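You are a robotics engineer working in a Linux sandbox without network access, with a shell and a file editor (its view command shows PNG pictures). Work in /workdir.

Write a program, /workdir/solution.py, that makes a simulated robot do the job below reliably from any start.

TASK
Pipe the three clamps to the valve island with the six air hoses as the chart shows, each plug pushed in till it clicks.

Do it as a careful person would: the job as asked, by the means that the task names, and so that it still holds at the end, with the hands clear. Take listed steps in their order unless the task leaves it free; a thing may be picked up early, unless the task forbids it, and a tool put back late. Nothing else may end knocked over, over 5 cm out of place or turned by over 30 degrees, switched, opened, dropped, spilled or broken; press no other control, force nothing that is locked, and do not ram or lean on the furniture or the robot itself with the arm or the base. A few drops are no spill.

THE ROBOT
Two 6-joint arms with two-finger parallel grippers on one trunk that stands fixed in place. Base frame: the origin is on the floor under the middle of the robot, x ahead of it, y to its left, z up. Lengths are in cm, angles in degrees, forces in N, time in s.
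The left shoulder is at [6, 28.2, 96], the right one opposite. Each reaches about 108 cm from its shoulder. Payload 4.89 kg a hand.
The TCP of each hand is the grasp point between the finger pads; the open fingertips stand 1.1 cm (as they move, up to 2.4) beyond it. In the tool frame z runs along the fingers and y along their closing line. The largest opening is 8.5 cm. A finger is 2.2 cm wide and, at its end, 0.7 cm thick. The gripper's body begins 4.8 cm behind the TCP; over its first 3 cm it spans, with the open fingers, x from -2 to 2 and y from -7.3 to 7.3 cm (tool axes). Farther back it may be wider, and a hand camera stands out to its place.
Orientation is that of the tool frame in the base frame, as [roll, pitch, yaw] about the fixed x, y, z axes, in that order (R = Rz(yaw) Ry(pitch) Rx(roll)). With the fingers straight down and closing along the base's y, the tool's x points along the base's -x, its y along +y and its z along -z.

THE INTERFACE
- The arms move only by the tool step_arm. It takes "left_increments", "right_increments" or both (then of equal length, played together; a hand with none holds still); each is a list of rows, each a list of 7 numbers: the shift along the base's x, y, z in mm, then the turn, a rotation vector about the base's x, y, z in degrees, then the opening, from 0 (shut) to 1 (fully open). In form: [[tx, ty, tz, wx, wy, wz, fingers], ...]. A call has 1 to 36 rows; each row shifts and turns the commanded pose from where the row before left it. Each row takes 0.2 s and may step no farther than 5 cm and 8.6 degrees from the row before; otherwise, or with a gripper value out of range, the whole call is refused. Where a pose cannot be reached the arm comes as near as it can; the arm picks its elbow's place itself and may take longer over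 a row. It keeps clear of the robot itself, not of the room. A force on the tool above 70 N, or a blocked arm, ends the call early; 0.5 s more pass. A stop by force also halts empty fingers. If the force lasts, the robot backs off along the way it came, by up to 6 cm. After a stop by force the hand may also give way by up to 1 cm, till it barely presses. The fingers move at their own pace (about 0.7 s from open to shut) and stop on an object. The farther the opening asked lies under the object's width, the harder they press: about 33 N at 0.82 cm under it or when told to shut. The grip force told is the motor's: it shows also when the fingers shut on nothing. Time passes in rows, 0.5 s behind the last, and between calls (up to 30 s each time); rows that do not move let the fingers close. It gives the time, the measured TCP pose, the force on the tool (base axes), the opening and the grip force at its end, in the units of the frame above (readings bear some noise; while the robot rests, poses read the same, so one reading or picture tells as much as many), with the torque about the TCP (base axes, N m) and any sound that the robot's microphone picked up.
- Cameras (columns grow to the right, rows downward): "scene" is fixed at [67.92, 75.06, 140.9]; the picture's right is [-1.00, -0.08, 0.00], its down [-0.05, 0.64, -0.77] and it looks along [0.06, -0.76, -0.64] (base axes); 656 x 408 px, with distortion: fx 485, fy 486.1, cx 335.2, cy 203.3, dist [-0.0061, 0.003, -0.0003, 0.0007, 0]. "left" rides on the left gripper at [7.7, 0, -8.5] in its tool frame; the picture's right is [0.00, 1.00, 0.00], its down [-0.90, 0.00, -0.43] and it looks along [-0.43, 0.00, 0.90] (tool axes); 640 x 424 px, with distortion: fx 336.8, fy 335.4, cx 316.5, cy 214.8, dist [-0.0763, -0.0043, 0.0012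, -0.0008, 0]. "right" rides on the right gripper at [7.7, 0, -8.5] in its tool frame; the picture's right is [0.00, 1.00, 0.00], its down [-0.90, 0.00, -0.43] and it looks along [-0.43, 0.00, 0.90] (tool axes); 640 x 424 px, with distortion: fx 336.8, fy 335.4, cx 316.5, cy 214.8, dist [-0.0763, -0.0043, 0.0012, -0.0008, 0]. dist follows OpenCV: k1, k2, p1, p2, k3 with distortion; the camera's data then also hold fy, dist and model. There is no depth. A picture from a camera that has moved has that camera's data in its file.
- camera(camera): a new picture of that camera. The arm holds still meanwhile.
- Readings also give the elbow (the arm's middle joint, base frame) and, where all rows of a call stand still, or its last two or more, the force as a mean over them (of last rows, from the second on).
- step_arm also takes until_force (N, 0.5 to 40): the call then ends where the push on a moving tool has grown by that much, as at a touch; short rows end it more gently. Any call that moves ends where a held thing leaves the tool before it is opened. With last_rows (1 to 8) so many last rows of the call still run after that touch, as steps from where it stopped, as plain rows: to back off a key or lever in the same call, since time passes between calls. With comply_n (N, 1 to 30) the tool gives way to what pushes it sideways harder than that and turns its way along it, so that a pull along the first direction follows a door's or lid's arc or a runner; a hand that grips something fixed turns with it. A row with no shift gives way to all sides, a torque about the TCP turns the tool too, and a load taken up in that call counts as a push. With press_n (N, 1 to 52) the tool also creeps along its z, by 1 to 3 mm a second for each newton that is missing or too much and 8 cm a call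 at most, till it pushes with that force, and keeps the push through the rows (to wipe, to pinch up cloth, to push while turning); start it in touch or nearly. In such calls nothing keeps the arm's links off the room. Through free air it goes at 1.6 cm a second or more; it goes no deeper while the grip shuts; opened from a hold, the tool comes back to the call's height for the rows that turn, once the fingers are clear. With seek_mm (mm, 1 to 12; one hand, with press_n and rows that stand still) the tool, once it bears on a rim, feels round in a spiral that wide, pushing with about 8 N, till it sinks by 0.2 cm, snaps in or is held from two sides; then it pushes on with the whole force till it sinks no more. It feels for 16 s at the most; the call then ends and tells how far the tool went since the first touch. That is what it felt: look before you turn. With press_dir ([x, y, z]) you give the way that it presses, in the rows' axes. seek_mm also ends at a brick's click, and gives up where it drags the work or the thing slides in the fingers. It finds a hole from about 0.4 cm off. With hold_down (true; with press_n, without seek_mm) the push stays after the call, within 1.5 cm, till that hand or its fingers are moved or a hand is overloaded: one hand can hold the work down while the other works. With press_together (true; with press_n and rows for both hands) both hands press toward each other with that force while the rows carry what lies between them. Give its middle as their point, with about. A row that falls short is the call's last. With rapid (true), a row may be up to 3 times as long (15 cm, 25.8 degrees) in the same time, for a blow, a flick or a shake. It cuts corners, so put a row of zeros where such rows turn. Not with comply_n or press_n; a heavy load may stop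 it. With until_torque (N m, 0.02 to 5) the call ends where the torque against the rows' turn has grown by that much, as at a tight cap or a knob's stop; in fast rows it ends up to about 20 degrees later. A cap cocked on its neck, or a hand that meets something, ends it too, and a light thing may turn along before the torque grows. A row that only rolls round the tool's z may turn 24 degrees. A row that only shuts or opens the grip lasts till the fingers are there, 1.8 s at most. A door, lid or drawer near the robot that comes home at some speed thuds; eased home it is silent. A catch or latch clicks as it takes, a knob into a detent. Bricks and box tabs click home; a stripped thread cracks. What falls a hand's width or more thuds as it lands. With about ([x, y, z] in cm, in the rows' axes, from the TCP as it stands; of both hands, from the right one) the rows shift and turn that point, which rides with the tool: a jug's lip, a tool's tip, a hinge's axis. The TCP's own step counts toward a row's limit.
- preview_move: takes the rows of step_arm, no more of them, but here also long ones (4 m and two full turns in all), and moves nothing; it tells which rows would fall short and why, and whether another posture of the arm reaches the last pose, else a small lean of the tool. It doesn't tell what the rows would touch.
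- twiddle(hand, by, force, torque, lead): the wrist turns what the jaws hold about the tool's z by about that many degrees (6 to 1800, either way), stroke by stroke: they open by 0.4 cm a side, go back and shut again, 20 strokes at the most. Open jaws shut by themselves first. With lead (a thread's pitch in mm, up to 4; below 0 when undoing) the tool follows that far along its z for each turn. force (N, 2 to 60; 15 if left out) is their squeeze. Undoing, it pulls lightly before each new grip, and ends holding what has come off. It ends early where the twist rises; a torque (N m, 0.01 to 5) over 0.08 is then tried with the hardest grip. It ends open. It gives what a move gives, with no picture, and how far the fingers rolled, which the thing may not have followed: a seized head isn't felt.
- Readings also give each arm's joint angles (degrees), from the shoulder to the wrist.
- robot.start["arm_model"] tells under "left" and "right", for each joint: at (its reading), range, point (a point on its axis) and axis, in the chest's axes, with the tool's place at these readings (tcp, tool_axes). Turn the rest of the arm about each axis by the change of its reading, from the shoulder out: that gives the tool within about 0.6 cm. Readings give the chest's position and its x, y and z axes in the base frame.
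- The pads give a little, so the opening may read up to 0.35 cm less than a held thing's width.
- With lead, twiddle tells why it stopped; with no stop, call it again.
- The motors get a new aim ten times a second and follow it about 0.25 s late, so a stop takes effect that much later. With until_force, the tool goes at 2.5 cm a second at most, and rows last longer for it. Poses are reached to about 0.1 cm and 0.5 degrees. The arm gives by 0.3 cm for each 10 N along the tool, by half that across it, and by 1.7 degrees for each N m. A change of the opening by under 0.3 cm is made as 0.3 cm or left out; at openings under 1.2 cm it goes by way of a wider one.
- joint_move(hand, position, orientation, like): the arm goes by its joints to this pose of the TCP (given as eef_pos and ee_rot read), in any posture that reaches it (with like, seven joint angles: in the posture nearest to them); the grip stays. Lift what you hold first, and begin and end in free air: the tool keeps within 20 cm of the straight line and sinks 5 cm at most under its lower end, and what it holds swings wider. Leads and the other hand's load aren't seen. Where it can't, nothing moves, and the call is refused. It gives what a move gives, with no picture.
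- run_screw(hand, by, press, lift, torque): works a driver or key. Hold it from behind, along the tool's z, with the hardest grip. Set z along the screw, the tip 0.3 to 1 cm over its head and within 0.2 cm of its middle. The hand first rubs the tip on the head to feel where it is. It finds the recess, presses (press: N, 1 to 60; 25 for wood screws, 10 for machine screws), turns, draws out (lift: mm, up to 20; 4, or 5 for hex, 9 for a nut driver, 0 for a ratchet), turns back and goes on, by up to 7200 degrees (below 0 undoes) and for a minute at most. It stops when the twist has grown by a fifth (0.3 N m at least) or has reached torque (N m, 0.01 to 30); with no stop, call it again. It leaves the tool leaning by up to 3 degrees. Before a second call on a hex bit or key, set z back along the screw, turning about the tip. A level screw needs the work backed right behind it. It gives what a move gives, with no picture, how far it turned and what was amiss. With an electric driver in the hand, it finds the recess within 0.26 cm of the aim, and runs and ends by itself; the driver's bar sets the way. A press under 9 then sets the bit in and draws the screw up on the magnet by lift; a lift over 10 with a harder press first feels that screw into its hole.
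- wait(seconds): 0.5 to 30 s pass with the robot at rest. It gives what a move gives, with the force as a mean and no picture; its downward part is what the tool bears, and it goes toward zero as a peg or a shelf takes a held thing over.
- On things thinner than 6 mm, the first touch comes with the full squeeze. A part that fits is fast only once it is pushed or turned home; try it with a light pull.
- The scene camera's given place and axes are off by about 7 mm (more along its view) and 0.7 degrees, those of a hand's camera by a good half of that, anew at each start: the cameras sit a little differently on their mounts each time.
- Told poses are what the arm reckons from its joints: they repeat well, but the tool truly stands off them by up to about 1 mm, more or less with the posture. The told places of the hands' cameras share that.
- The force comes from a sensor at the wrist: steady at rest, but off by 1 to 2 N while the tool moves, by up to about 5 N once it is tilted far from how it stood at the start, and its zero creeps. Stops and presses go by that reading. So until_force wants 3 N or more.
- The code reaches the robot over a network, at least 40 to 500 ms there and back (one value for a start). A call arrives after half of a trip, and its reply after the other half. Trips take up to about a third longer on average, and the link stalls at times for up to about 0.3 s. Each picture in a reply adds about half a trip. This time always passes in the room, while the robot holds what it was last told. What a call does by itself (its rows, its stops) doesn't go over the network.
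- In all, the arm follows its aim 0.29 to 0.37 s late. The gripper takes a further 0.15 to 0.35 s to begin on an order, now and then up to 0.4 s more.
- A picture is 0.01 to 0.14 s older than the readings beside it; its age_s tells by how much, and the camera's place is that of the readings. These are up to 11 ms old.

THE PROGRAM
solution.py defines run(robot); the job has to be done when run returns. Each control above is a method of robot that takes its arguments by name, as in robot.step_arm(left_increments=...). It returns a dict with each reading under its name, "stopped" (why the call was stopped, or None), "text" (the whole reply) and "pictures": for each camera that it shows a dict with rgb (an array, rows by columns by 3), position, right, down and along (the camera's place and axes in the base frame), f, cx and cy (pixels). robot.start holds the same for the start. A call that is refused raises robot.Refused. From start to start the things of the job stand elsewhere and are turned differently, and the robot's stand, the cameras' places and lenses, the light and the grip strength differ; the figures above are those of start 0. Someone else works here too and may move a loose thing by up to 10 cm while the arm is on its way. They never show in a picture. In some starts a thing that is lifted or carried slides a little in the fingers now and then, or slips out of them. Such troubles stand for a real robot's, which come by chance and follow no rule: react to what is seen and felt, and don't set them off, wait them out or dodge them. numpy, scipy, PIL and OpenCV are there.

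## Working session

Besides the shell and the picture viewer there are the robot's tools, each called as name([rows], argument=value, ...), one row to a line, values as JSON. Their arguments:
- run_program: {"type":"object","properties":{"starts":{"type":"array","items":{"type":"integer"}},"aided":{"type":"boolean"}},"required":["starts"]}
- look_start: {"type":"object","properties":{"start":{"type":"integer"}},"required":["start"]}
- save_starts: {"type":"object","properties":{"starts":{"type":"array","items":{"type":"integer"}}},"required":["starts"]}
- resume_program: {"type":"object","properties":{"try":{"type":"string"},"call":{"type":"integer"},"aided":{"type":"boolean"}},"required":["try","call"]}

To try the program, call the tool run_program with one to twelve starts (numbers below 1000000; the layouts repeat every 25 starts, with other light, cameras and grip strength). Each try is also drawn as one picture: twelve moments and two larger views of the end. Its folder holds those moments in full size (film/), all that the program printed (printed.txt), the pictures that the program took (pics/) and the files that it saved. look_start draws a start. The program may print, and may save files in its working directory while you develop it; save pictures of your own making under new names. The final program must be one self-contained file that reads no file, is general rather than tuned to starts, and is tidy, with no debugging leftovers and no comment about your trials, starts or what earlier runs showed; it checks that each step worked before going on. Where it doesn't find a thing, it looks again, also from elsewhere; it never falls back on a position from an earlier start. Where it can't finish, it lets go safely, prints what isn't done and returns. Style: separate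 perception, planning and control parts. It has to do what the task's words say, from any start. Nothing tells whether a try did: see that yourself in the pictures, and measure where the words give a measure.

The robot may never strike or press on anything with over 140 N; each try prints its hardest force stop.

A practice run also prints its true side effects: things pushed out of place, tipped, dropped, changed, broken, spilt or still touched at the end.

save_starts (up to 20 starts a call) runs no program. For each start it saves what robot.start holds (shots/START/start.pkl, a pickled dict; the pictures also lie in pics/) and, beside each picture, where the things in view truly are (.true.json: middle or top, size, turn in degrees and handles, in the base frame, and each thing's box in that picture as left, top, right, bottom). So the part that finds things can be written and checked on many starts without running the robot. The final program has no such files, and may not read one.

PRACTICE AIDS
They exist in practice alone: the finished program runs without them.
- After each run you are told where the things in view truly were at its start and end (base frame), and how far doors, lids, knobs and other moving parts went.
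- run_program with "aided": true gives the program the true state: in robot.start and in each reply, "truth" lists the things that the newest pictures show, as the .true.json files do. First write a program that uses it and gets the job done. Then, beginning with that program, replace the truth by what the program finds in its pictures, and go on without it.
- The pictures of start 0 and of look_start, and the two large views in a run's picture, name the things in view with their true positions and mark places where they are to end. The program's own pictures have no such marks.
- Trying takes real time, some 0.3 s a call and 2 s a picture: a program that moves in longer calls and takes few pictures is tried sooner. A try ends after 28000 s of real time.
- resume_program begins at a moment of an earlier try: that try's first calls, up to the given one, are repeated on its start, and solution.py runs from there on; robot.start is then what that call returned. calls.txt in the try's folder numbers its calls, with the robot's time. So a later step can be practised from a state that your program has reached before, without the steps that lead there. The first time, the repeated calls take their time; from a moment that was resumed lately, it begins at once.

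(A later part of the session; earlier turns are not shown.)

run_program(starts=[125,126,128,130,132,133,136,137,140,142,144,145])

```text
start 125: the program ran to its end; ended at 534 s after 220 calls; force stops 0; side effects: none; picture: runs/028_start125/film.png
truly, at the start (base frame, cm): blue air hose middle [69.4, 34.3, 74.3]; blue hose plug middle [82.0, 34.6, 74.7], turned -100.0 degrees; blue hose plug middle [81.1, 29.8, 74.7], turned -100.0 degrees; red air hose middle [71.5, 19.0, 74.3]; red hose plug middle [84.1, 17.6, 74.7], turned -107.0 degrees; red hose plug middle [82.6, 13.0, 74.7], turned -107.0 degrees; red air hose middle [67.9, 9.2, 74.3]; red hose plug middle [80.2, 6.5, 74.7], turned -113.0 degrees; red hose plug middle [78.2, 2.1, 74.7], turned -113.0 degrees; blue air hose middle [66.3, -5.0, 74.3]; blue hose plug middle [78.7, -3.5, 74.7], turned -94.0 degrees; blue hose plug middle [78.4, -8.3, 74.7], turned -94.0 degrees; red air hose middle [63.5, -16.1, 74.3]; red hose plug middle [76.1, -16.9, 74.7], turned -105.0 degrees; red hose plug middle [74.8, -21.5, 74.7], turned -105.0 degrees; blue air hose middle [62.8, -31.9, 74.3]
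truly, at the end (base frame, cm): blue air hose middle [76.2, 17.6, 76.3]; blue hose plug middle [87.6, 27.6, 78.0], turned -90.0 degrees; blue hose plug middle [87.5, 8.0, 78.0], turned -90.0 degrees; red air hose middle [76.2, 13.9, 76.0]; red hose plug middle [87.6, 23.4, 78.0], turned -90.0 degrees; red hose plug middle [87.6, 4.0, 78.0], turned -90.0 degrees; red air hose middle [77.6, -1.1, 76.2]; red hose plug middle [87.6, 12.0, 78.0], turned -90.0 degrees; red hose plug middle [87.5, -15.6, 78.0], turned -91.0 degrees; blue air hose middle [77.8, 1.4, 76.2]; blue hose plug middle [87.6, 16.0, 78.0], turned -90.0 degrees; blue hose plug middle [87.5, -11.4, 78.0], turned -90.0 degrees; red air hose middle [76.6, -15.1, 76.2]; red hose plug middle [87.5, -4.0, 78.0], turned -90.0 degrees; red hose plug middle [87.5, -26.6, 78.0], turned -90.0 degrees; blue air hose middle [76.5, -11.1, 76.4]
PRINT All six hoses are fitted as the chart shows. | real 1112 cpu 25 calls 220

start 126: the program ran to its end; ended at 631 s after 228 calls; force stops 0; side effects: none; picture: runs/028_start126/film.png
truly, at the start (base frame, cm): blue air hose middle [69.6, 39.0, 74.3]; blue hose plug middle [81.3, 34.7, 74.7], turned -121.0 degrees; blue hose plug middle [78.8, 30.6, 74.7], turned -121.0 degrees; red air hose middle [58.3, 12.6, 74.3]; red hose plug middle [69.7, 18.0, 74.7], turned -75.0 degrees; red hose plug middle [70.9, 13.4, 74.7], turned -75.0 degrees; red air hose middle [66.9, 8.7, 74.3]; red hose plug middle [78.5, 14.4, 74.7], turned -84.0 degrees; red hose plug middle [79.0, 9.6, 74.7], turned -84.0 degrees; blue air hose middle [58.4, -1.8, 74.5]; blue hose plug middle [70.0, -0.2, 74.9], turned 104.0 degrees; blue hose plug middle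 [70.3, -5.5, 74.7], turned 69.0 degrees; red air hose middle [66.4, -12.2, 74.3]; red hose plug middle [78.9, -13.0, 74.7], turned -106.0 degrees; red hose plug middle [77.8, -17.7, 74.7], turned -105.0 degrees; blue air hose middle [61.3, -25.0, 74.3]
truly, at the end (base frame, cm): blue air hose middle [71.2, 17.6, 76.2]; blue hose plug middle [82.6, 27.6, 78.0], turned -90.0 degrees; blue hose plug middle [82.5, 8.0, 78.0], turned -90.0 degrees; red air hose middle [71.2, 13.7, 76.1]; red hose plug middle [82.6, 23.4, 78.0], turned -90.0 degrees; red hose plug middle [82.5, 4.0, 78.0], turned -90.0 degrees; red air hose middle [72.7, -2.2, 76.4]; red hose plug middle [82.6, 12.0, 78.0], turned -90.0 degrees; red hose plug middle [82.5, -15.6, 78.0], turned -90.0 degrees; blue air hose middle [72.6, 2.1, 76.2]; blue hose plug middle [82.5, -11.4, 78.0], turned 90.0 degrees; blue hose plug middle [82.5, 16.0, 78.0], turned 91.0 degrees; red air hose middle [71.8, -14.4, 76.2]; red hose plug middle [82.5, -4.0, 78.0], turned -90.0 degrees; red hose plug middle [82.5, -26.6, 78.0], turned -90.0 degrees; blue air hose middle [71.6, -12.1, 76.2]
PRINT All six hoses are fitted as the chart shows. | real 1267 cpu 30 calls 228

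start 128: the program ran to its end; ended at 599 s after 230 calls; force stops 0; side effects: none; picture: runs/028_start128/film.png
truly, at the start (base frame, cm): blue air hose middle [70.1, 30.9, 74.3]; blue hose plug middle [82.5, 28.7, 74.7], turned -111.0 degrees; blue hose plug middle [80.8, 24.2, 74.7], turned -111.0 degrees; red air hose middle [69.3, 14.4, 74.3]; red hose plug middle [81.8, 13.1, 74.7], turned -107.0 degrees; red hose plug middle [80.4, 8.5, 74.7], turned -107.0 degrees; red air hose middle [70.5, -1.2, 74.3]; red hose plug middle [81.9, 4.0, 74.7], turned -76.0 degrees; red hose plug middle [83.0, -0.7, 74.7], turned -76.0 degrees; blue air hose middle [71.4, -11.3, 74.3]; blue hose plug middle [83.7, -8.8, 74.7], turned -89.0 degrees; blue hose plug middle [83.8, -13.6, 74.7], turned -89.0 degrees; red air hose middle [67.8, -19.3, 74.3]; red hose plug middle [80.4, -19.4, 74.7], turned -102.0 degrees; red hose plug middle [79.4, -24.1, 74.7], turned -102.0 degrees; blue air hose middle [69.0, -38.4, 74.3]
truly, at the end (base frame, cm): blue air hose middle [76.2, 12.6, 76.3]; blue hose plug middle [87.6, 22.6, 78.0], turned -90.0 degrees; blue hose plug middle [87.5, 3.0, 78.0], turned -90.0 degrees; red air hose middle [76.2, 8.9, 76.0]; red hose plug middle [87.6, 18.4, 78.0], turned -90.0 degrees; red hose plug middle [87.5, -1.0, 78.0], turned -90.0 degrees; red air hose middle [77.7, -6.1, 76.2]; red hose plug middle [87.5, 7.0, 78.0], turned -90.0 degrees; red hose plug middle [87.5, -20.6, 78.0], turned -91.0 degrees; blue air hose middle [77.8, -3.6, 76.2]; blue hose plug middle [87.5, 11.0, 78.0], turned -89.0 degrees; blue hose plug middle [87.5, -16.4, 78.0], turned -90.0 degrees; red air hose middle [76.8, -19.4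, 76.3]; red hose plug middle [87.5, -9.0, 78.0], turned -90.0 degrees; red hose plug middle [87.5, -31.6, 78.0], turned -90.0 degrees; blue air hose middle [76.6, -17.1, 76.3]
PRINT All six hoses are fitted as the chart shows. | real 1254 cpu 27 calls 230

start 130: the program ran to its end; ended at 620 s after 228 calls; force stops 0; side effects: none; picture: runs/028_start130/film.png
truly, at the start (base frame, cm): blue air hose middle [57.4, 39.9, 74.3]; blue hose plug middle [69.1, 35.4, 74.7], turned -122.0 degrees; blue hose plug middle [66.5, 31.3, 74.7], turned -122.0 degrees; red air hose middle [58.2, 19.0, 74.3]; red hose plug middle [69.7, 24.2, 74.7], turned -77.0 degrees; red hose plug middle [70.8, 19.5, 74.7], turned -77.0 degrees; red air hose middle [61.8, 6.8, 74.3]; red hose plug middle [73.7, 10.7, 74.7], turned -83.0 degrees; red hose plug middle [74.3, 5.9, 74.7], turned -83.0 degrees; blue air hose middle [60.7, -1.1, 74.3]; blue hose plug middle [72.8, 2.3, 74.7], turned -86.0 degrees; blue hose plug middle [73.1, -2.5, 74.7], turned -86.0 degrees; red air hose middle [58.8, -11.6, 74.3]; red hose plug middle [71.4, -10.8, 74.7], turned -98.0 degrees; red hose plug middle [70.7, -15.6, 74.7], turned -98.0 degrees; blue air hose middle [62.7, -29.8, 74.3]
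truly, at the end (base frame, cm): blue air hose middle [66.2, 22.6, 76.3]; blue hose plug middle [77.6, 32.6, 78.0], turned -90.0 degrees; blue hose plug middle [77.6, 13.0, 78.0], turned -90.0 degrees; red air hose middle [66.2, 18.9, 76.0]; red hose plug middle [77.6, 28.4, 78.0], turned -90.0 degrees; red hose plug middle [77.6, 9.0, 78.0], turned -90.0 degrees; red air hose middle [67.6, 3.9, 76.2]; red hose plug middle [77.6, 17.0, 78.0], turned -90.0 degrees; red hose plug middle [77.5, -10.6, 78.0], turned -91.0 degrees; blue air hose middle [67.8, 6.5, 76.2]; blue hose plug middle [77.6, 21.0, 78.0], turned -90.0 degrees; blue hose plug middle [77.5, -6.4, 78.0], turned -90.0 degrees; red air hose middle [66.6, -9.9, 76.0]; red hose plug middle [77.5, 1.0, 78.0], turned -90.0 degrees; red hose plug middle [77.5, -21.6, 78.0], turned -91.0 degrees; blue air hose middle [66.5, -6.1, 76.3]
PRINT All six hoses are fitted as the chart shows. | real 1198 cpu 28 calls 228

start 132: the program ran to its end; ended at 2388 s after 1130 calls; force stops 0; side effects: none; picture: runs/028_start132/film.png
truly, at the start (base frame, cm): blue air hose middle [64.3, 43.7, 74.3]; blue hose plug middle [76.7, 41.8, 74.7], turned -110.0 degrees; blue hose plug middle [75.1, 37.3, 74.7], turned -110.0 degrees; red air hose middle [62.1, 25.9, 74.3]; red hose plug middle [74.3, 29.1, 74.7], turned -87.0 degrees; red hose plug middle [74.6, 24.3, 74.7], turned -87.0 degrees; red air hose middle [58.6, 14.1, 74.3]; red hose plug middle [71.1, 15.6, 74.7], turned -94.0 degrees; red hose plug middle [70.8, 10.9, 74.7], turned -94.0 degrees; blue air hose middle [66.7, 4.0, 74.3]; blue hose plug middle [78.3, 8.8, 74.7], turned -79.0 degrees; blue hose plug middle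 [79.3, 4.0, 74.7], turned -79.0 degrees; red air hose middle [61.7, -4.7, 74.3]; red hose plug middle [74.2, -3.5, 74.7], turned -96.0 degrees; red hose plug middle [73.7, -8.3, 74.7], turned -96.0 degrees; blue air hose middle [50.2, -15.2, 74.1]
truly, at the end (base frame, cm): blue air hose middle [71.1, 28.1, 77.1]; blue hose plug middle [82.6, 37.6, 78.0], turned -90.0 degrees; blue hose plug middle [82.6, 18.0, 78.0], turned -90.0 degrees; red air hose middle [71.1, 23.5, 76.0]; red hose plug middle [82.5, 33.3, 78.0], turned -88.0 degrees; red hose plug middle [82.3, 14.0, 78.0], turned -89.0 degrees; red air hose middle [61.4, 25.0, 75.3]; red hose plug middle [82.5, 22.0, 78.0], turned -90.0 degrees; red hose plug middle [46.8, 24.3, 63.9], turned 152.0 degrees; blue air hose middle [72.5, 12.3, 76.2]; blue hose plug middle [82.5, 25.9, 78.0], turned -89.0 degrees; blue hose plug middle [82.5, -1.4, 78.0], turned -91.0 degrees; red air hose middle [71.6, -5.2, 76.1]; red hose plug middle [82.6, 6.0, 78.0], turned -90.0 degrees; red hose plug middle [82.5, -16.6, 78.0], turned -90.0 degrees; blue air hose middle [71.5, -1.2, 76.2]
RINT Looking again: the fingers cannot get at a red plug | PRINT Looking again: the fingers cannot get at a red plug | PRINT Looking again: the fingers cannot get at a red plug | PRINT Looking again: the fingers cannot get at a red plug | PRINT Looking again: the fingers cannot get at a red plug | PRINT Not finished (too many attempts): counted from the left, these p | real 4659 cpu 318 calls 1130

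start 133: the program ran to its end; ended at 561 s after 226 calls; force stops 0; side effects: none; picture: runs/028_start133/film.png
truly, at the start (base frame, cm): blue air hose middle [67.9, 23.5, 74.3]; blue hose plug middle [80.5, 23.6, 74.7], turned -100.0 degrees; blue hose plug middle [79.6, 18.9, 74.7], turned -100.0 degrees; red air hose middle [60.9, 5.2, 74.3]; red hose plug middle [73.4, 6.7, 74.7], turned -94.0 degrees; red hose plug middle [73.0, 2.0, 74.7], turned -94.0 degrees; red air hose middle [64.6, -8.5, 74.5]; red hose plug middle [76.0, -3.7, 74.7], turned -77.0 degrees; red hose plug middle [77.2, -8.1, 74.7], turned -79.0 degrees; blue air hose middle [63.4, -14.5, 74.5]; blue hose plug middle [76.0, -15.7, 74.7], turned 88.0 degrees; blue hose plug middle [73.5, -19.4, 74.9], turned 54.0 degrees; red air hose middle [59.5, -26.5, 74.3]; red hose plug middle [71.6, -22.6, 74.7], turned -83.0 degrees; red hose plug middle [71.9, -27.4, 74.7], turned -81.0 degrees; blue air hose middle [50.5, -31.9, 74.3]
truly, at the end (base frame, cm): blue air hose middle [71.9, 5.0, 76.4]; blue hose plug middle [82.5, 17.6, 78.0], turned -89.0 degrees; blue hose plug middle [82.5, -2.0, 78.0], turned -90.0 degrees; red air hose middle [71.3, 2.9, 75.9]; red hose plug middle [82.5, 13.4, 78.0], turned -90.0 degrees; red hose plug middle [82.5, -6.0, 78.0], turned -90.0 degrees; red air hose middle [72.6, -11.5, 75.9]; red hose plug middle [82.5, 2.0, 78.0], turned -89.0 degrees; red hose plug middle [82.5, -25.6, 78.0], turned -91.0 degrees; blue air hose middle [74.4, -7.0, 77.1]; blue hose plug middle [82.5, -21.4, 78.0], turned 87.0 degrees; blue hose plug middle [82.5, 5.9, 78.0], turned 92.0 degrees; red air hose middle [71.8, -24.5, 76.2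]; red hose plug middle [82.5, -14.0, 78.0], turned -90.0 degrees; red hose plug middle [82.5, -36.6, 78.0], turned -90.0 degrees; blue air hose middle [71.6, -22.2, 76.4]
PRINT All six hoses are fitted as the chart shows. | real 1301 cpu 29 calls 226

start 136: the program ran to its end; ended at 639 s after 247 calls; force stops 0; side effects: none; picture: runs/028_start136/film.png
truly, at the start (base frame, cm): blue air hose middle [56.6, 42.8, 74.3]; blue hose plug middle [68.2, 38.0, 74.7], turned -124.0 degrees; blue hose plug middle [65.6, 34.0, 74.7], turned -124.0 degrees; red air hose middle [60.8, 18.0, 74.3]; red hose plug middle [70.8, 25.7, 74.7], turned -63.0 degrees; red hose plug middle [72.9, 21.4, 74.7], turned -63.0 degrees; red air hose middle [54.7, 11.1, 74.5]; red hose plug middle [66.2, 16.0, 74.8], turned -76.0 degrees; red hose plug middle [67.4, 11.1, 74.7], turned -80.0 degrees; blue air hose middle [54.9, -0.2, 74.3]; blue hose plug middle [67.5, 0.1, 74.7], turned -99.0 degrees; blue hose plug middle [66.7, -4.6, 74.7], turned -99.0 degrees; red air hose middle [60.9, -14.1, 74.3]; red hose plug middle [73.4, -12.1, 74.7], turned -92.0 degrees; red hose plug middle [73.2, -16.9, 74.7], turned -92.0 degrees; blue air hose middle [64.1, -27.3, 74.3]
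truly, at the end (base frame, cm): blue air hose middle [66.2, 22.9, 76.1]; blue hose plug middle [77.5, 32.6, 78.0], turned -90.0 degrees; blue hose plug middle [77.6, 13.0, 78.0], turned -90.0 degrees; red air hose middle [66.4, 19.4, 76.0]; red hose plug middle [77.5, 28.4, 78.0], turned -90.0 degrees; red hose plug middle [77.6, 9.0, 78.0], turned -90.0 degrees; red air hose middle [67.7, 4.1, 76.2]; red hose plug middle [77.5, 17.0, 78.0], turned -90.0 degrees; red hose plug middle [77.5, -10.6, 78.0], turned -91.0 degrees; blue air hose middle [67.7, 6.9, 76.2]; blue hose plug middle [77.6, 21.0, 78.0], turned -90.0 degrees; blue hose plug middle [77.5, -6.4, 78.0], turned -90.0 degrees; red air hose middle [66.6, -10.1, 76.1]; red hose plug middle [77.5, 1.0, 78.0], turned -90.0 degrees; red hose plug middle [77.5, -21.6, 78.0], turned -90.0 degrees; blue air hose middle [66.5, -6.2, 76.3]
PRINT All six hoses are fitted as the chart shows. | real 1321 cpu 30 calls 247

start 137: the program ran to its end; ended at 575 s after 229 calls; force stops 0; side effects: none; picture: runs/028_start137/film.png
truly, at the start (base frame, cm): blue air hose middle [79.9, 28.2, 74.3]; blue hose plug middle [91.4, 33.4, 74.7], turned -77.0 degrees; blue hose plug middle [92.4, 28.7, 74.7], turned -77.0 degrees; red air hose middle [64.6, 12.3, 74.3]; red hose plug middle [77.1, 13.9, 74.7], turned -94.0 degrees; red hose plug middle [76.7, 9.1, 74.7], turned -94.0 degrees; red air hose middle [65.7, 2.3, 74.3]; red hose plug middle [78.2, 3.8, 74.7], turned -95.0 degrees; red hose plug middle [77.8, -1.0, 74.7], turned -95.0 degrees; blue air hose middle [70.0, -9.2, 74.3]; blue hose plug middle [82.5, -7.6, 74.7], turned -94.0 degrees; blue hose plug middle [82.2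, -12.4, 74.7], turned -94.0 degrees; red air hose middle [60.6, -15.9, 74.3]; red hose plug middle [73.1, -16.7, 74.7], turned -105.0 degrees; red hose plug middle [71.9, -21.4, 74.7], turned -105.0 degrees; blue air hose middle [65.4, -35.2, 74.3]
truly, at the end (base frame, cm): blue air hose middle [76.9, 13.3, 77.1]; blue hose plug middle [87.5, 3.0, 78.0], turned -90.0 degrees; blue hose plug middle [87.6, 22.6, 78.0], turned 89.0 degrees; red air hose middle [76.2, 8.9, 76.0]; red hose plug middle [87.6, 18.4, 78.0], turned -90.0 degrees; red hose plug middle [87.5, -1.0, 78.0], turned -90.0 degrees; red air hose middle [77.6, -6.2, 76.2]; red hose plug middle [87.5, 7.0, 78.0], turned -90.0 degrees; red hose plug middle [87.5, -20.6, 78.0], turned -91.0 degrees; blue air hose middle [77.8, -3.6, 76.2]; blue hose plug middle [87.6, 11.0, 78.0], turned -90.0 degrees; blue hose plug middle [87.5, -16.4, 78.0], turned -90.0 degrees; red air hose middle [76.6, -20.2, 76.2]; red hose plug middle [87.5, -9.0, 78.0], turned -90.0 degrees; red hose plug middle [87.5, -31.6, 78.0], turned -90.0 degrees; blue air hose middle [76.5, -16.1, 76.3]
PRINT All six hoses are fitted as the chart shows. | real 1151 cpu 26 calls 229

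start 140: the program ran to its end; ended at 642 s after 267 calls; force stops 0; side effects: none; picture: runs/028_start140/film.png
truly, at the start (base frame, cm): blue air hose middle [50.4, 10.5, 74.3]; blue hose plug middle [63.0, 11.5, 74.7], turned -96.0 degrees; blue hose plug middle [62.4, 6.8, 74.7], turned -96.0 degrees; red air hose middle [57.8, 8.3, 74.6]; red hose plug middle [69.5, 12.1, 74.7], turned -86.0 degrees; red hose plug middle [69.9, 7.3, 74.7], turned -86.0 degrees; red air hose middle [56.3, -1.7, 74.3]; red hose plug middle [68.7, 0.3, 74.7], turned -92.0 degrees; red hose plug middle [68.6, -4.5, 74.7], turned -92.0 degrees; blue air hose middle [62.7, -13.3, 74.3]; blue hose plug middle [74.7, -9.6, 74.7], turned -84.0 degrees; blue hose plug middle [75.2, -14.4, 74.7], turned -84.0 degrees; red air hose middle [58.1, -23.7, 74.5]; red hose plug middle [68.7, -16.7, 74.7], turned -66.0 degrees; red hose plug middle [70.6, -21.8, 74.8], turned -72.0 degrees; blue air hose middle [65.8, -29.6, 74.3]
truly, at the end (base frame, cm): blue air hose middle [66.2, 12.8, 76.1]; blue hose plug middle [77.6, 22.6, 78.0], turned -90.0 degrees; blue hose plug middle [77.6, 3.0, 78.0], turned -90.0 degrees; red air hose middle [66.4, 8.5, 76.1]; red hose plug middle [77.5, 18.4, 78.0], turned -90.0 degrees; red hose plug middle [77.5, -1.0, 78.0], turned -90.0 degrees; red air hose middle [67.8, -6.1, 76.1]; red hose plug middle [77.6, 7.0, 78.0], turned -90.0 degrees; red hose plug middle [77.5, -20.6, 78.0], turned -92.0 degrees; blue air hose middle [67.7, -3.6, 76.0]; blue hose plug middle [77.5, 11.0, 78.0], turned -89.0 degrees; blue hose plug middle [77.5, -16.4, 78.0], turned -90.0 degrees; red air hose middle [67.7, -19.7, 76.5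]; red hose plug middle [77.5, -31.6, 78.0], turned 89.0 degrees; red hose plug middle [77.5, -9.0, 78.0], turned 90.0 degrees; blue air hose middle [66.8, -16.6, 76.1]
PRINT Looking again: something lies under the fingers | PRINT All six hoses are fitted as the chart shows. | real 1393 cpu 35 calls 267

start 142: the program ran to its end; ended at 610 s after 250 calls; force stops 0; side effects: none; picture: runs/028_start142/film.png
truly, at the start (base frame, cm): blue air hose middle [70.7, 29.2, 74.3]; blue hose plug middle [82.6, 33.2, 74.7], turned -82.0 degrees; blue hose plug middle [83.3, 28.4, 74.7], turned -81.0 degrees; red air hose middle [64.2, 19.5, 74.3]; red hose plug middle [76.3, 15.7, 74.7], turned -119.0 degrees; red hose plug middle [73.7, 11.7, 74.7], turned -119.0 degrees; red air hose middle [68.8, 8.7, 74.3]; red hose plug middle [81.5, 8.7, 74.7], turned -104.0 degrees; red hose plug middle [80.3, 4.1, 74.7], turned -104.0 degrees; blue air hose middle [70.9, -7.8, 74.3]; blue hose plug middle [83.2, -5.5, 74.7], turned -91.0 degrees; blue hose plug middle [83.2, -10.3, 74.7], turned -91.0 degrees; red air hose middle [64.2, -19.6, 74.5]; red hose plug middle [75.5, -13.7, 74.8], turned -72.0 degrees; red hose plug middle [76.6, -18.3, 74.9], turned -74.0 degrees; blue air hose middle [72.7, -18.6, 74.4]
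truly, at the end (base frame, cm): blue air hose middle [76.2, 17.8, 76.1]; blue hose plug middle [87.6, 27.6, 78.0], turned -90.0 degrees; blue hose plug middle [87.6, 8.0, 78.0], turned -90.0 degrees; red air hose middle [76.2, 13.7, 76.0]; red hose plug middle [87.6, 23.4, 78.0], turned -90.0 degrees; red hose plug middle [87.5, 4.0, 78.0], turned -90.0 degrees; red air hose middle [77.7, -1.8, 75.9]; red hose plug middle [87.5, 12.0, 78.0], turned -89.0 degrees; red hose plug middle [87.5, -15.6, 78.0], turned -91.0 degrees; blue air hose middle [77.5, 2.0, 76.4]; blue hose plug middle [87.6, 16.0, 78.0], turned -90.0 degrees; blue hose plug middle [87.5, -11.4, 78.0], turned -90.0 degrees; red air hose middle [76.7, -14.7, 76.1]; red hose plug middle [87.5, -4.0, 78.0], turned -90.0 degrees; red hose plug middle [87.5, -26.6, 78.0], turned -91.0 degrees; blue air hose middle [76.7, -11.7, 76.2]
PRINT All six hoses are fitted as the chart shows. | real 1409 cpu 33 calls 250

start 144: the program ran to its end; ended at 612 s after 257 calls; force stops 0; side effects: none; picture: runs/028_start144/film.png
truly, at the start (base frame, cm): blue air hose middle [66.1, 22.4, 74.3]; blue hose plug middle [74.8, 31.5, 74.7], turned -55.0 degrees; blue hose plug middle [77.6, 27.5, 74.7], turned -55.0 degrees; red air hose middle [55.3, 10.9, 74.3]; red hose plug middle [67.6, 13.8, 74.7], turned -88.0 degrees; red hose plug middle [67.7, 9.0, 74.7], turned -88.0 degrees; red air hose middle [54.8, -4.0, 74.3]; red hose plug middle [66.2, 1.3, 74.7], turned -76.0 degrees; red hose plug middle [67.4, -3.3, 74.7], turned -76.0 degrees; blue air hose middle [52.7, -16.0, 74.5]; blue hose plug middle [64.3, -10.1, 74.7], turned -73.0 degrees; blue hose plug middle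 [64.6, -14.8, 74.8], turned -68.0 degrees; red air hose middle [62.7, -19.8, 74.3]; red hose plug middle [75.0, -17.6, 74.7], turned -90.0 degrees; red hose plug middle [75.0, -22.3, 74.7], turned -91.0 degrees; blue air hose middle [54.9, -28.5, 74.3]
truly, at the end (base frame, cm): blue air hose middle [66.2, 12.6, 76.3]; blue hose plug middle [77.6, 22.6, 78.0], turned -90.0 degrees; blue hose plug middle [77.6, 3.0, 78.0], turned -90.0 degrees; red air hose middle [66.2, 8.7, 76.1]; red hose plug middle [77.6, 18.4, 78.0], turned -90.0 degrees; red hose plug middle [77.6, -1.0, 78.0], turned -90.0 degrees; red air hose middle [67.8, -6.2, 76.3]; red hose plug middle [77.6, 7.0, 78.0], turned -90.0 degrees; red hose plug middle [77.5, -20.6, 78.0], turned -91.0 degrees; blue air hose middle [67.6, -3.6, 76.3]; blue hose plug middle [77.5, 11.0, 78.0], turned -89.0 degrees; blue hose plug middle [77.5, -16.4, 78.0], turned -90.0 degrees; red air hose middle [66.8, -19.8, 76.2]; red hose plug middle [77.5, -9.0, 78.0], turned -90.0 degrees; red hose plug middle [77.5, -31.6, 78.0], turned -90.0 degrees; blue air hose middle [66.8, -17.5, 76.3]
PRINT All six hoses are fitted as the chart shows. | real 1272 cpu 32 calls 257

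start 145: the program ran to its end; ended at 573 s after 220 calls; force stops 0; side effects: none; picture: runs/028_start145/film.png
truly, at the start (base frame, cm): blue air hose middle [61.8, 37.5, 74.3]; blue hose plug middle [74.3, 38.4, 74.7], turned -97.0 degrees; blue hose plug middle [73.7, 33.6, 74.7], turned -97.0 degrees; red air hose middle [63.6, 25.3, 74.3]; red hose plug middle [76.0, 23.4, 74.7], turned -110.0 degrees; red hose plug middle [74.4, 18.9, 74.7], turned -110.0 degrees; red air hose middle [60.1, 14.4, 74.3]; red hose plug middle [71.9, 10.2, 74.7], turned -121.0 degrees; red hose plug middle [69.5, 6.1, 74.7], turned -121.0 degrees; blue air hose middle [64.3, 3.1, 74.3]; blue hose plug middle [77.1, 3.7, 74.7], turned -106.0 degrees; blue hose plug middle [75.8, -1.0, 74.7], turned -106.0 degrees; red air hose middle [65.9, -15.1, 74.3]; red hose plug middle [76.9, -9.2, 74.7], turned -72.0 degrees; red hose plug middle [78.5, -13.6, 74.7], turned -75.0 degrees; blue air hose middle [61.3, -24.1, 74.5]
truly, at the end (base frame, cm): blue air hose middle [71.2, 22.6, 76.3]; blue hose plug middle [82.6, 32.6, 78.0], turned -90.0 degrees; blue hose plug middle [82.6, 13.0, 78.0], turned -90.0 degrees; red air hose middle [71.2, 19.0, 75.9]; red hose plug middle [82.6, 28.4, 78.0], turned -90.0 degrees; red hose plug middle [82.5, 9.0, 78.0], turned -91.0 degrees; red air hose middle [72.6, 3.4, 76.5]; red hose plug middle [82.6, 17.0, 78.0], turned -90.0 degrees; red hose plug middle [82.5, -10.6, 78.0], turned -90.0 degrees; blue air hose middle [72.6, 6.8, 76.1]; blue hose plug middle [82.6, 21.0, 78.0], turned -90.0 degrees; blue hose plug middle [82.5, -6.4, 78.0], turned -90.0 degrees; red air hose middle [71.6, -10.2, 76.0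]; red hose plug middle [82.5, 1.0, 78.0], turned -90.0 degrees; red hose plug middle [82.5, -21.6, 78.0], turned -90.0 degrees; blue air hose middle [75.6, -6.2, 77.7]
PRINT All six hoses are fitted as the chart shows. | real 1182 cpu 24 calls 220
```

```bash
cd /workdir; python3 dev/brief.py -a '028_start132' | cut -c1-260 | head -50
```

```text
===== 028_start132  chart ok bench 73.97 real 4659 cpu 318 calls 1130
#23 8 r(-9.4,13.7,h3) 5 c0.00 l15 o2.7 z2.75 held p1 s0.96 0.04,0.03,-0.00 room0.65 SNAP 
#39 10 r(-8.8,18.8,h41) 1 c0.00 l15 o2.7 z2.75 held p0 s0.92 0.03,0.04,0.00 room0.69 SNAP 
#55 2 b(-5.6,-1.8,h11) 2 c0.00 l15 o2.7 z2.75 held p1 s0.96 0.12,0.06,0.01 room0.76 SNAP 
#71 3 b(-4.4,-6.0,h-32) 8 c0.00 l15 o2.7 z2.75 held p-0 s0.96 0.03,0.03,-0.00 room0.67 SNAP 
#87 7 r(-9.8,-14.0,h-7) 7 c0.00 l15 o2.7 z2.75 held p0 s0.96 0.09,0.05,0.00 room0.73 SNAP 
#103 6 r(-9.4,-19.0,h-43) 11 c0.00 r15 o2.7 z2.75 held p0 s0.92 0.11,0.11,0.01 room0.77 SNAP 
#119 9 r(-12.9,5.2,h-4) 3 c1.98 haul0.39 HAUL@(-19,6)by(-7,0) r0 o1.3 z2.45 
#131 9 r(-17.6,6.6,h8) 3 c0.51 l0 o2.5 z2.50 SLIDE-5.6/1.0 BACK1.3 held p0 s0.79 0.02,0.03,-0.00 ok0.6 held p0 s0.88 -0.01,0.07,-0.01 room0.59 SNAP 
#151 11 r(-14.1,-1.1,h-63) 9 c3.17 haul0.57 HAUL@(-19,7)by(-13,-7) l0 o1.3 z2.45 FOLLOW(1,6) 
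#172 11 r(1.4,6.1,h1) 9 nogrip nogrip nogrip haul1.74 HAUL@(-6,4)by(-5,-8) l0 o1.8 z4.69 GUARD 
#187 11 r(1.4,6.1,h1) 9 nogrip nogrip nogrip haul2.72 HAUL@(-9,5)by(-11,-11) l0 o1.8 z3.89 GUARD 
#208 11 r(1.4,6.1,h1) 9 nogrip nogrip nogrip haul2.74 HAUL@(-12,6)by(-8,-13) l0 o1.8 z3.09 GUARD 
#223 0 b(-8.8,27.0,h-20) 4 c0.00 l15 o2.7 z2.75 held p0 s1.00 0.07,0.05,0.00 room0.68 SNAP 
#239 4 b(-6.6,30.6,h48) 0 c0.00 l15 o2.7 z2.75 held p0 s0.92 0.04,0.09,-0.00 room0.62 SNAP 
#264 1 b(-21.5,-23.0,h1) 6 c0.00 l15 o2.7 z2.75 held p0 s1.00 0.06,0.06,0.00 room0.62 SNAP 
#280 5 b(-18.7,-24.6,h-86) 10 c0.00 r15 o2.7 z2.75 held p0 s0.96 0.15,0.10,0.01 room0.80 SNAP FOLLOW(-43,3) 
#305 11 r(-42.8,2.8,h-160) 9 nogrip nogrip nogrip haul5.07 HAUL@(-28,10)by(4,14) l0 o1.8 z3.89 SNAG FOLLOW(0,6) 
#328 11 r(0.5,5.9,h1) 9 nogrip nogrip nogrip haul3.38 HAUL@(-16,8)by(-8,-8) l0 o1.3 z2.45 GUARD 
#349 11 r(0.5,5.9,h1) 9 nogrip nogrip nogrip haul3.67 HAUL@(-5,4)by(-13,-7) l0 o1.8 z4.69 GUARD 
#370 11 r(0.5,5.9,h1) 9 nogrip nogrip nogrip haul4.31 HAUL@(-10,5)by(-13,-7) l0 o1.8 z3.69 GUARD 
#391 11 r(0.5,5.9,h1) 9 nogrip nogrip nogrip haul5.00 HAUL@(-7,4)by(-13,-7) l0 o1.8 z4.49 GUARD POP 
#403 seats g-0.09 g-0.11 g-0.11 g-0.11 g-0.11 g-0.12 g-0.13 g-0.12 g- g-0.10 g-0.13 
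#406 8 r(-3.3,4.3,h-20) 5 nogrip nogrip nogrip haul0.32 HAUL@(-7,6)by(-6,-3) l0 o1.3 z2.45 
#418 8 r(-9.3,0.5,h-35) 5 c0.00 l15 o2.7 z2.75 held p1 s0.88 0.08,0.03,0.01 room0.61 SNAP 
#443 11 r(0.5,5.9,h1) 9 nogrip nogrip nogrip haul5.14 HAUL@(-15,9)by(-10,-6) l0 o1.3 z2.45 GUARD 
#464 11 r(0.5,5.9,h1) 9 nogrip nogrip nogrip haul5.42 HAUL@(-12,6)by(-13,-7) l0 o1.3 z2.89 GUARD 
#485 11 r(0.5,5.9,h1) 9 nogrip nogrip nogrip haul6.43 HAUL@(-8,4)by(-13,-7) l0 o1.8 z3.89 GUARD 
#506 11 r(0.5,5.9,h1) 9 nogrip nogrip nogrip haul6.65 HAUL@(-5,4)by(-13,-7) l0 o1.8 z4.89 GUARD 
#527 11 r(0.5,5.9,h1) 9 nogrip nogrip nogrip haul6.89 HAUL@(-18,10)by(-6,4) l0 o1.3 z2.45 GUARD 
#548 11 r(0.5,5.9,h1) 9 nogrip nogrip nogrip haul7.20 HAUL@(-11,6)by(-13,-7) l0 o1.8 z3.09 GUARD 
#569 11 r(0.5,5.9,h1) 9 nogrip nogrip nogrip haul7.91 HAUL@(-17,9)by(-6,-6) l0 o1.3 z2.45 GUARD 
#590 11 r(0.5,5.9,h1) 9 nogrip nogrip nogrip haul8.40 HAUL@(-9,5)by(-13,-7) l0 o1.8 z3.89 GUARD 
#611 11 r(0.5,5.9,h1) 9 nogrip nogrip nogrip haul8.34 HAUL@(-12,6)by(-13,-7) l0 o1.3 z2.69 GUARD POP SNAG 
#625 seats g-0.08 g-0.09 g-0.07 g-0.09 g-0.08 g-0.11 g-0.13 g-0.11 g- g-0.09 g-0.11 
#628 8 r(-7.5,0.2,h-42) 5 c0.52 l0 o2.5 z2.50 SLIDE-5.6/1.0 BACK1.7 held p0 s0.62 -0.02,0.03,-0.00 ok0.5 held p0 s0.96 -0.03,0.04,-0.01 room0.54 SNAP 
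#657 11 r(0.5,5.9,h1) 9 nogrip nogrip nogrip haul8.39 HAUL@(-15,9)by(-8,-8) l0 o1.3 z2.45 GUARD 
#678 11 r(0.5,5.9,h1) 9 nogrip nogrip nogrip haul8.39 HAUL@(-5,4)by(-14,-4) l0 o1.8 z4.69 GUARD 
#699 11 r(0.5,5.9,h1) 9 nogrip nogrip nogrip haul8.85 HAUL@(-19,11)by(-4,3) l0 o1.3 z2.45 GUARD 
#720 11 r(0.5,5.9,h1) 9 nogrip nogrip nogrip haul9.78 HAUL@(-8,5)by(-13,-7) l0 o1.8 z3.89 GUARD 
#741 11 r(0.5,5.9,h1) 9 nogrip nogrip nogrip haul10.62 HAUL@(-15,9)by(-8,-8) l0 o1.3 z2.45 GUARD 
#762 11 r(0.5,5.9,h1) 9 nogrip nogrip nogrip haul10.65 HAUL@(-12,6)by(-13,-7) l0 o1.3 z2.89 GUARD 
#783 11 r(0.5,5.9,h1) 9 nogrip nogrip nogrip haul10.83 HAUL@(-10,5)by(-13,-7) l0 o1.8 z3.69 GUARD POP 
#795 seats g-0.09 g-0.10 g-0.11 g-0.09 g-0.11 g-0.12 g-0.12 g-0.11 g- g-0.10 g-0.14 
#798 8 r(-3.1,2.7,h-18) 5 c0.24 l25 o2.7 z2.79 BACK1.5 held p0 s0.92 0.05,0.04,0.00 room0.74 SNAP 
#824 11 r(0.5,5.9,h1) 9 nogrip nogrip nogrip haul9.71 HAUL@(-19,11)by(-4,3) l0 o1.3 z2.45 GUARD 
#845 11 r(0.5,5.9,h1) 9 nogrip nogrip nogrip haul10.55 HAUL@(-17,10)by(-6,-6) l0 o1.3 z2.45 GUARD SNAG 
#868 11 r(0.5,5.9,h1) 9 nogrip nogrip nogrip haul10.92 HAUL@(-6,4)by(-14,-4) l0 o1.8 z4.89 GUARD 
#889 11 r(0.5,5.9,h1) 9 nogrip nogrip nogrip haul11.61 HAUL@(-19,13)by(-0,-7) l0 o1.3 z2.45 GUARD 
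#910 11 r(0.5,5.9,h1) 9 nogrip nogrip nogrip nohaul !! the fingers cannot get at a red plug 
```

View /workdir/runs/028_start132/film.png

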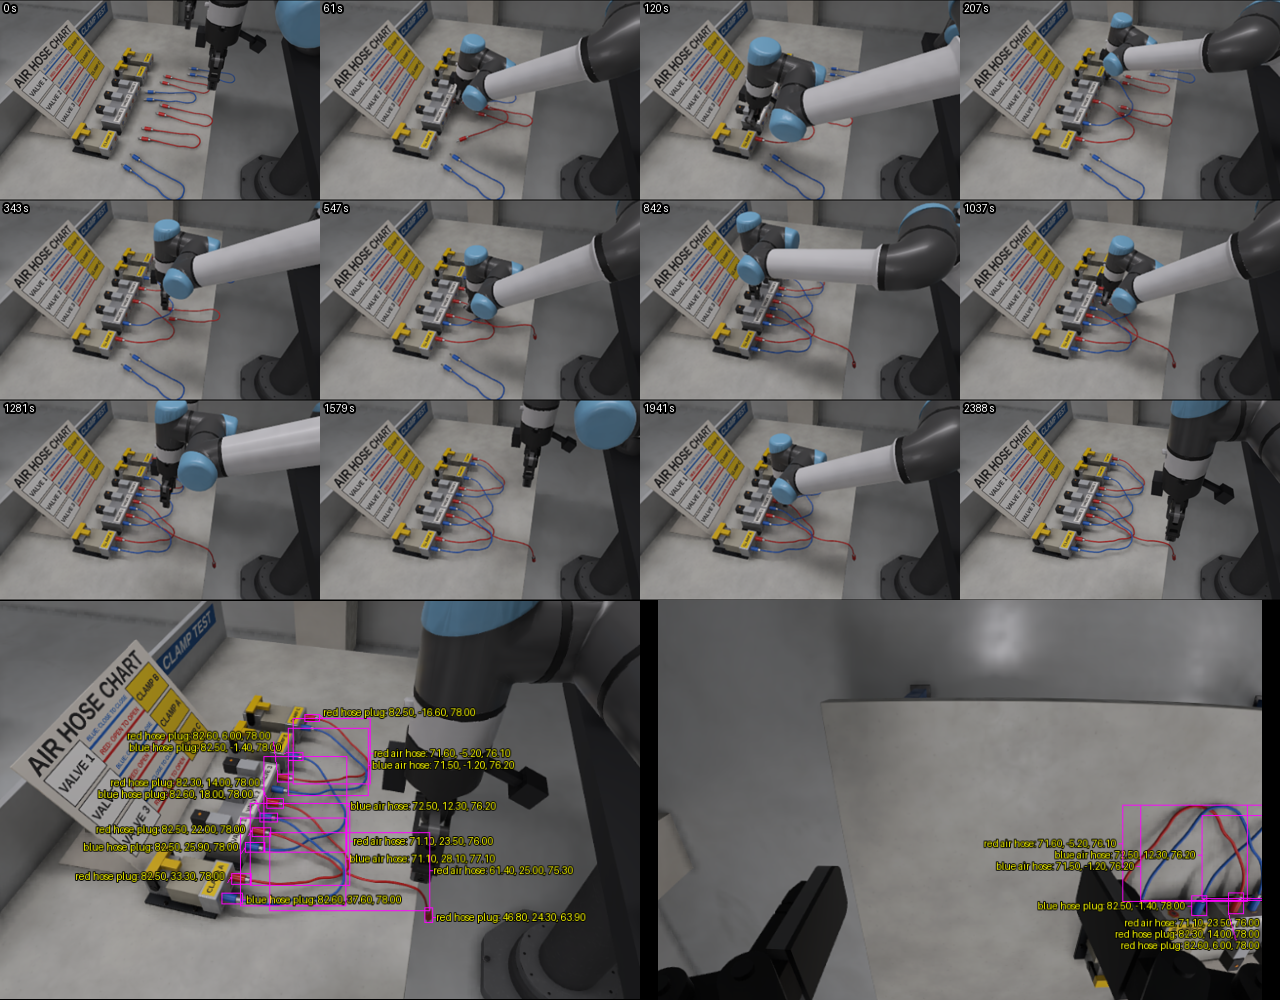

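```bash
cd /workdir; cat dev/mp.py; awk '/#149 /,/#173 /' runs/028_start132/log.txt | cut -c1-220; python3 dev/mp.py 028_start132:150,151,153,163,166,169,171; cat src/50_hoses.py
```

```text
# mp.py RUN:n[,n] ... [o|c]: pictures from several runs in one sheet
import sys,glob,cv2,numpy as np
sys.path.insert(0,'/workdir/dev')
from pics import files
ims=[]
for a in sys.argv[1:]:
    run,ns=a.split(':'); d=glob.glob('/workdir/runs/'+run)[0]; F=files(d)
    for n in ns.split(','):
        n=min(c for c in F if c>=int(n)); im=cv2.imread(F[n])[::-1,::-1][90:,90:550].copy()
        cv2.putText(im,'%s #%d'%(run.split('start')[1],n),(5,im.shape[0]-8),0,0.6,(0,255,0),2); ims.append(im)
n=min(len(ims),4 if len(ims) not in (5,6,9) else 3)
while len(ims)%n: ims.append(ims[0]*0)
cv2.imwrite('/workdir/v/a.png',np.vstack([np.hstack(ims[i:i+n]) for i in range(0,len(ims),n)]))
  #149 t394(3) lr n9     
  #150 cam left
  #151 cam right
SURVEY 0b(-9,27,h-20,0.95) 1b(-22,-23,h1,0.91) 4b(-7,32,h-20,0.92) 5b(-21,-28,h1,0.94) 11r(-14,-1,h-63,0.95) || 0-4 v12 m18 1-5 v0 m18 9-11 v10 m99
JOB 11 r(-14.1,-1.1,h-63) 9 [83.6  -5.59 77.99]
  #152 t398(2) lr n8     
  #153 cam right
  inspect r(69.48 9.43 74.72 h-63 p-0.0 s0.97)
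NOTE c3.17
NOTE haul0.57
NOTE HAUL@(-19,7)by(-13,-7)
  #154 t403(3) lr n13     
  take [65.04 18.01 76.42]
NOTE l0 o1.3 z2.45
  #155 t406(2) l n8  [65.   18.04 78.88] [180.   0. 115.] F[0.1, -0.5, 1.4] o1.28/0   
  #156 t408(5) l n9 {'until_force': 4} [65.06 18.05 76.45] [180.   0. 115.] F[-0.2, -0.4, 2.5] o1.28/0  stopped in row 9 (left hand): the force on the tool changed by as much as was asked; the commanded pose now li 
  #157 t410(4) l n1  [65.06 18.05 76.44] [180.   0. 115.] F[0.4, -0.6, 1.9] o0.41/39   
  #158 t418(23) l n32 {'until_force': 6.0} [52.06 10.59 76.84] [179.9   0.  114.9] F[1.3, 0.0, 1.3] o0.41/39   
  #159 t419(5) l n1  [52.07 10.59 76.84] [180.    0.  114.9] F[0.6, -0.3, 1.2] o1.51/0   
  #160 t426(18) l n27 {'until_force': 4.5} [52.01 10.6  90.09] [179.9   0.  114.9] F[0.2, -0.2, 0.9] o1.51/0   
  #161 t430(8) lr n9     
  #162 cam left
  #163 cam right
  #164 t434(4) lr n3     
  #165 cam left
  #166 cam right
  #167 t440(5) lr n5     
  #168 cam left
  #169 cam right
  #170 t447(5) lr n4     
  #171 cam left
  #172 cam right
SURVEY 0b(-9,27,h-19,0.97) 1b(-21,-23,h1,0.94) 4b(-7,32,h-20,0.94) 5b(-21,-28,h1,0.99) 11r(-14,-1,h-63,0.00) || 0-4 v12 m30 1-5 v12 m30 9-11 v0 m99
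NOTE FOLLOW(1,6)
JOB 11 r(1.4,6.1,h1) 9 [83.6  -5.59 77.99]
  #173 t458(6) lr n10     
# ---- hoses ---------------------------------------------------------------------------

TRACE_STEP = 0.5
WORST_TRACE = 14.0  # the cost above which a traced course is no hose


def hose_costs(view, colour):
    """What it costs a traced hose to pass each pixel: nothing on its colour, little where it may be hidden."""
    other = cv2.dilate(view.paint[other_colour(colour)], np.ones((3, 3), np.uint8))
    own = ramp(view.tint[colour], 0.08, 0.42)
    return ((1 - own) * (1 - 0.7 * np.maximum(other, view.hidden))).astype(np.float32)


def hose_end(view, plug, height):
    """Where a plug's hose seems to begin on a level plane, its heading there, and the length that this adds."""
    first, second = view.on_plane(view.project(np.array([plug.tail, plug.tail - plug.axis])), UP * height)
    return first, heading_of(second - first), 0.7 * (first - plug.tail) @ plug.axis


def trace_hose(view, costs, plug, others, height):
    """Follows a plug's hose by beam search. Gives the cost and the course of the best way to each other plug.

    A None among the other plugs stands for a hose that may end anywhere.
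    """
    start, heading, extra = hose_end(view, plug, height)
    ends = [hose_end(view, other, height) if other else (None, None, 0.0) for other in others]
    bends = np.array([-28.0, -16.0, -8.0, -3.0, 0.0, 3.0, 8.0, 16.0, 28.0])
    points, headings, totals = start[None], np.array([heading]), np.zeros(1)
    history, best = [], [(np.inf, 0, 0)] * len(others)
    for step in range(1, int((HOSE_LENGTH + 8) / TRACE_STEP)):
        parents = np.repeat(np.arange(len(points)), len(bends))
        headings = (headings[:, None] + bends).ravel()
        points = points[parents] + TRACE_STEP * direction(headings)
        totals = (totals[:, None] + 0.5 * (bends / 25) ** 2).ravel() + view.at(costs, points, outside=0.3)
        order = np.argsort(totals)
        cells = np.round(np.column_stack([points[:, :2] / 0.2, headings % 360 / 8])[order]) @ (1e8, 1e3, 1)
        keep = order[np.sort(np.unique(cells, return_index=True)[1])[:900]]
        points, headings, totals = points[keep], headings[keep], totals[keep]
        history.append((points, parents[keep]))
        for k, (end, end_heading, end_extra) in enumerate(ends):
            surplus = step * TRACE_STEP - HOSE_LENGTH - extra - end_extra
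            if abs(surplus) < 8:
                final = totals + (surplus / 1.5) ** 2
                if end is not None:
                    final += ((points - end) ** 2).sum(axis=1) / 0.4 ** 2
                    final += (wrap(headings - end_heading - 180) / 30) ** 2
                best[k] = min(best[k], (final.min(), step, final.argmin()))
    results = []
    for cost, steps, index in best:
        course = []
        for points, parents in reversed(history[:steps]):
            course.append(points[index])
            index = parents[index]
        results.append((cost, np.array([start] + course[::-1])))
    return results


def lift_course(views, colour, course, eye):
    """Moves each point of a course traced from `eye` along its line of sight, to where all pictures show the hose."""
    rises = np.arange(0, 8, 0.2)
    sights = (eye - course) / (eye - course)[:, 2:]
    points = course[:, None] + rises[:, None] * sights[:, None]
    costs = 0.02 * rises + np.mean([view.at(cv2.blur(hose_costs(view, colour), (3, 3)), points, outside=0.3)
                                    for view in views], axis=0)
    climbs = 0.6 * np.subtract.outer(rises, rises) ** 2
    totals, parents = costs[0], []
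    for cost in costs[1:]:
        parents.append((totals + climbs).argmin(axis=1))
        totals = (totals + climbs).min(axis=1) + cost
    levels = [totals.argmin()]
    for parent in reversed(parents):
        levels.append(parent[levels[-1]])
    return points[np.arange(len(course)), levels[::-1]]


def centre_on_hose(views, colour, point, tangent, lowest):
    """The middle of a hose near a point of its course, not under the height `lowest`, and how surely it is there."""
    across, rise = (grid.ravel() for grid in np.meshgrid(np.arange(-0.8, 0.81, 0.08), np.arange(-0.6, 1.1, 0.2)))
    rise = np.maximum(rise, lowest - point[2])
    middles = point + across[:, None] * unit(np.cross(UP, tangent)) + rise[:, None] * UP
    points = middles[:, None] + np.array([-0.8, -0.4, 0, 0.4, 0.8])[:, None] * tangent
    shown = [view for view in views if view.shows(point)]
    if not shown:
        return point, 0.0
    strength = np.min([view.at(ramp(view.tint[colour], 0.1, 0.7), points).mean(axis=1) for view in shown], axis=0)
    best = np.argmax(strength - 0.1 * abs(across) - 0.08 * abs(rise))
    return middles[best], min(view.at(view.paint[colour], points[best]).mean() for view in shown)


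def occupancy(views, points):
    """How likely each point in space is in a plug or a hose: only if no picture shows it to be free."""
    return np.min([view.at(view.unsure, points, outside=1.0) for view in views], axis=0)


def draw_beads(image, view, centres, radius, value):
    """Draws a row of balls into a picture."""
    for centre, pixel in zip(centres, view.project(centres)):
        size = radius * view.focal[0] / ((centre - view.position) @ view.axes[:, 2])
        if pixel[0] > -999:
            cv2.circle(image, tuple(int(16 * x) for x in pixel), int(16 * size), value, -1, cv2.LINE_8, 4)


class Clutter:
    """All that is near a thing to be gripped, but not that thing. The first of the pictures shows it best."""

    def __init__(self, views, colour, hose, plug, other_plugs):
        self.view, *self.others = views
        image = self.view.painted.copy()
        draw_beads(image, self.view, hose, HOSE_RADIUS + 0.2, 0)
        for other in other_plugs:
            draw_beads(image, self.view, other.along(np.linspace(-1.8, 0, 8)), FERRULE_RADIUS, 1)
            draw_beads(image, self.view, other.along(np.linspace(0, 2.6, 16)), NIPPLE_RADIUS, 1)
        if plug:
            draw_beads(image, self.view, plug.along(np.linspace(-1.1, 1.1, 12)), BODY_RADIUS + 0.15, 0)
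        self.image = np.max([image, self.view.paint[other_colour(colour)], self.view.hidden], axis=0)

    def on_bench(self, points):
        return self.view.at(self.image, points, outside=1.0)

    def in_air(self, points):
        return np.minimum(self.on_bench(points), occupancy(self.others, points))
```

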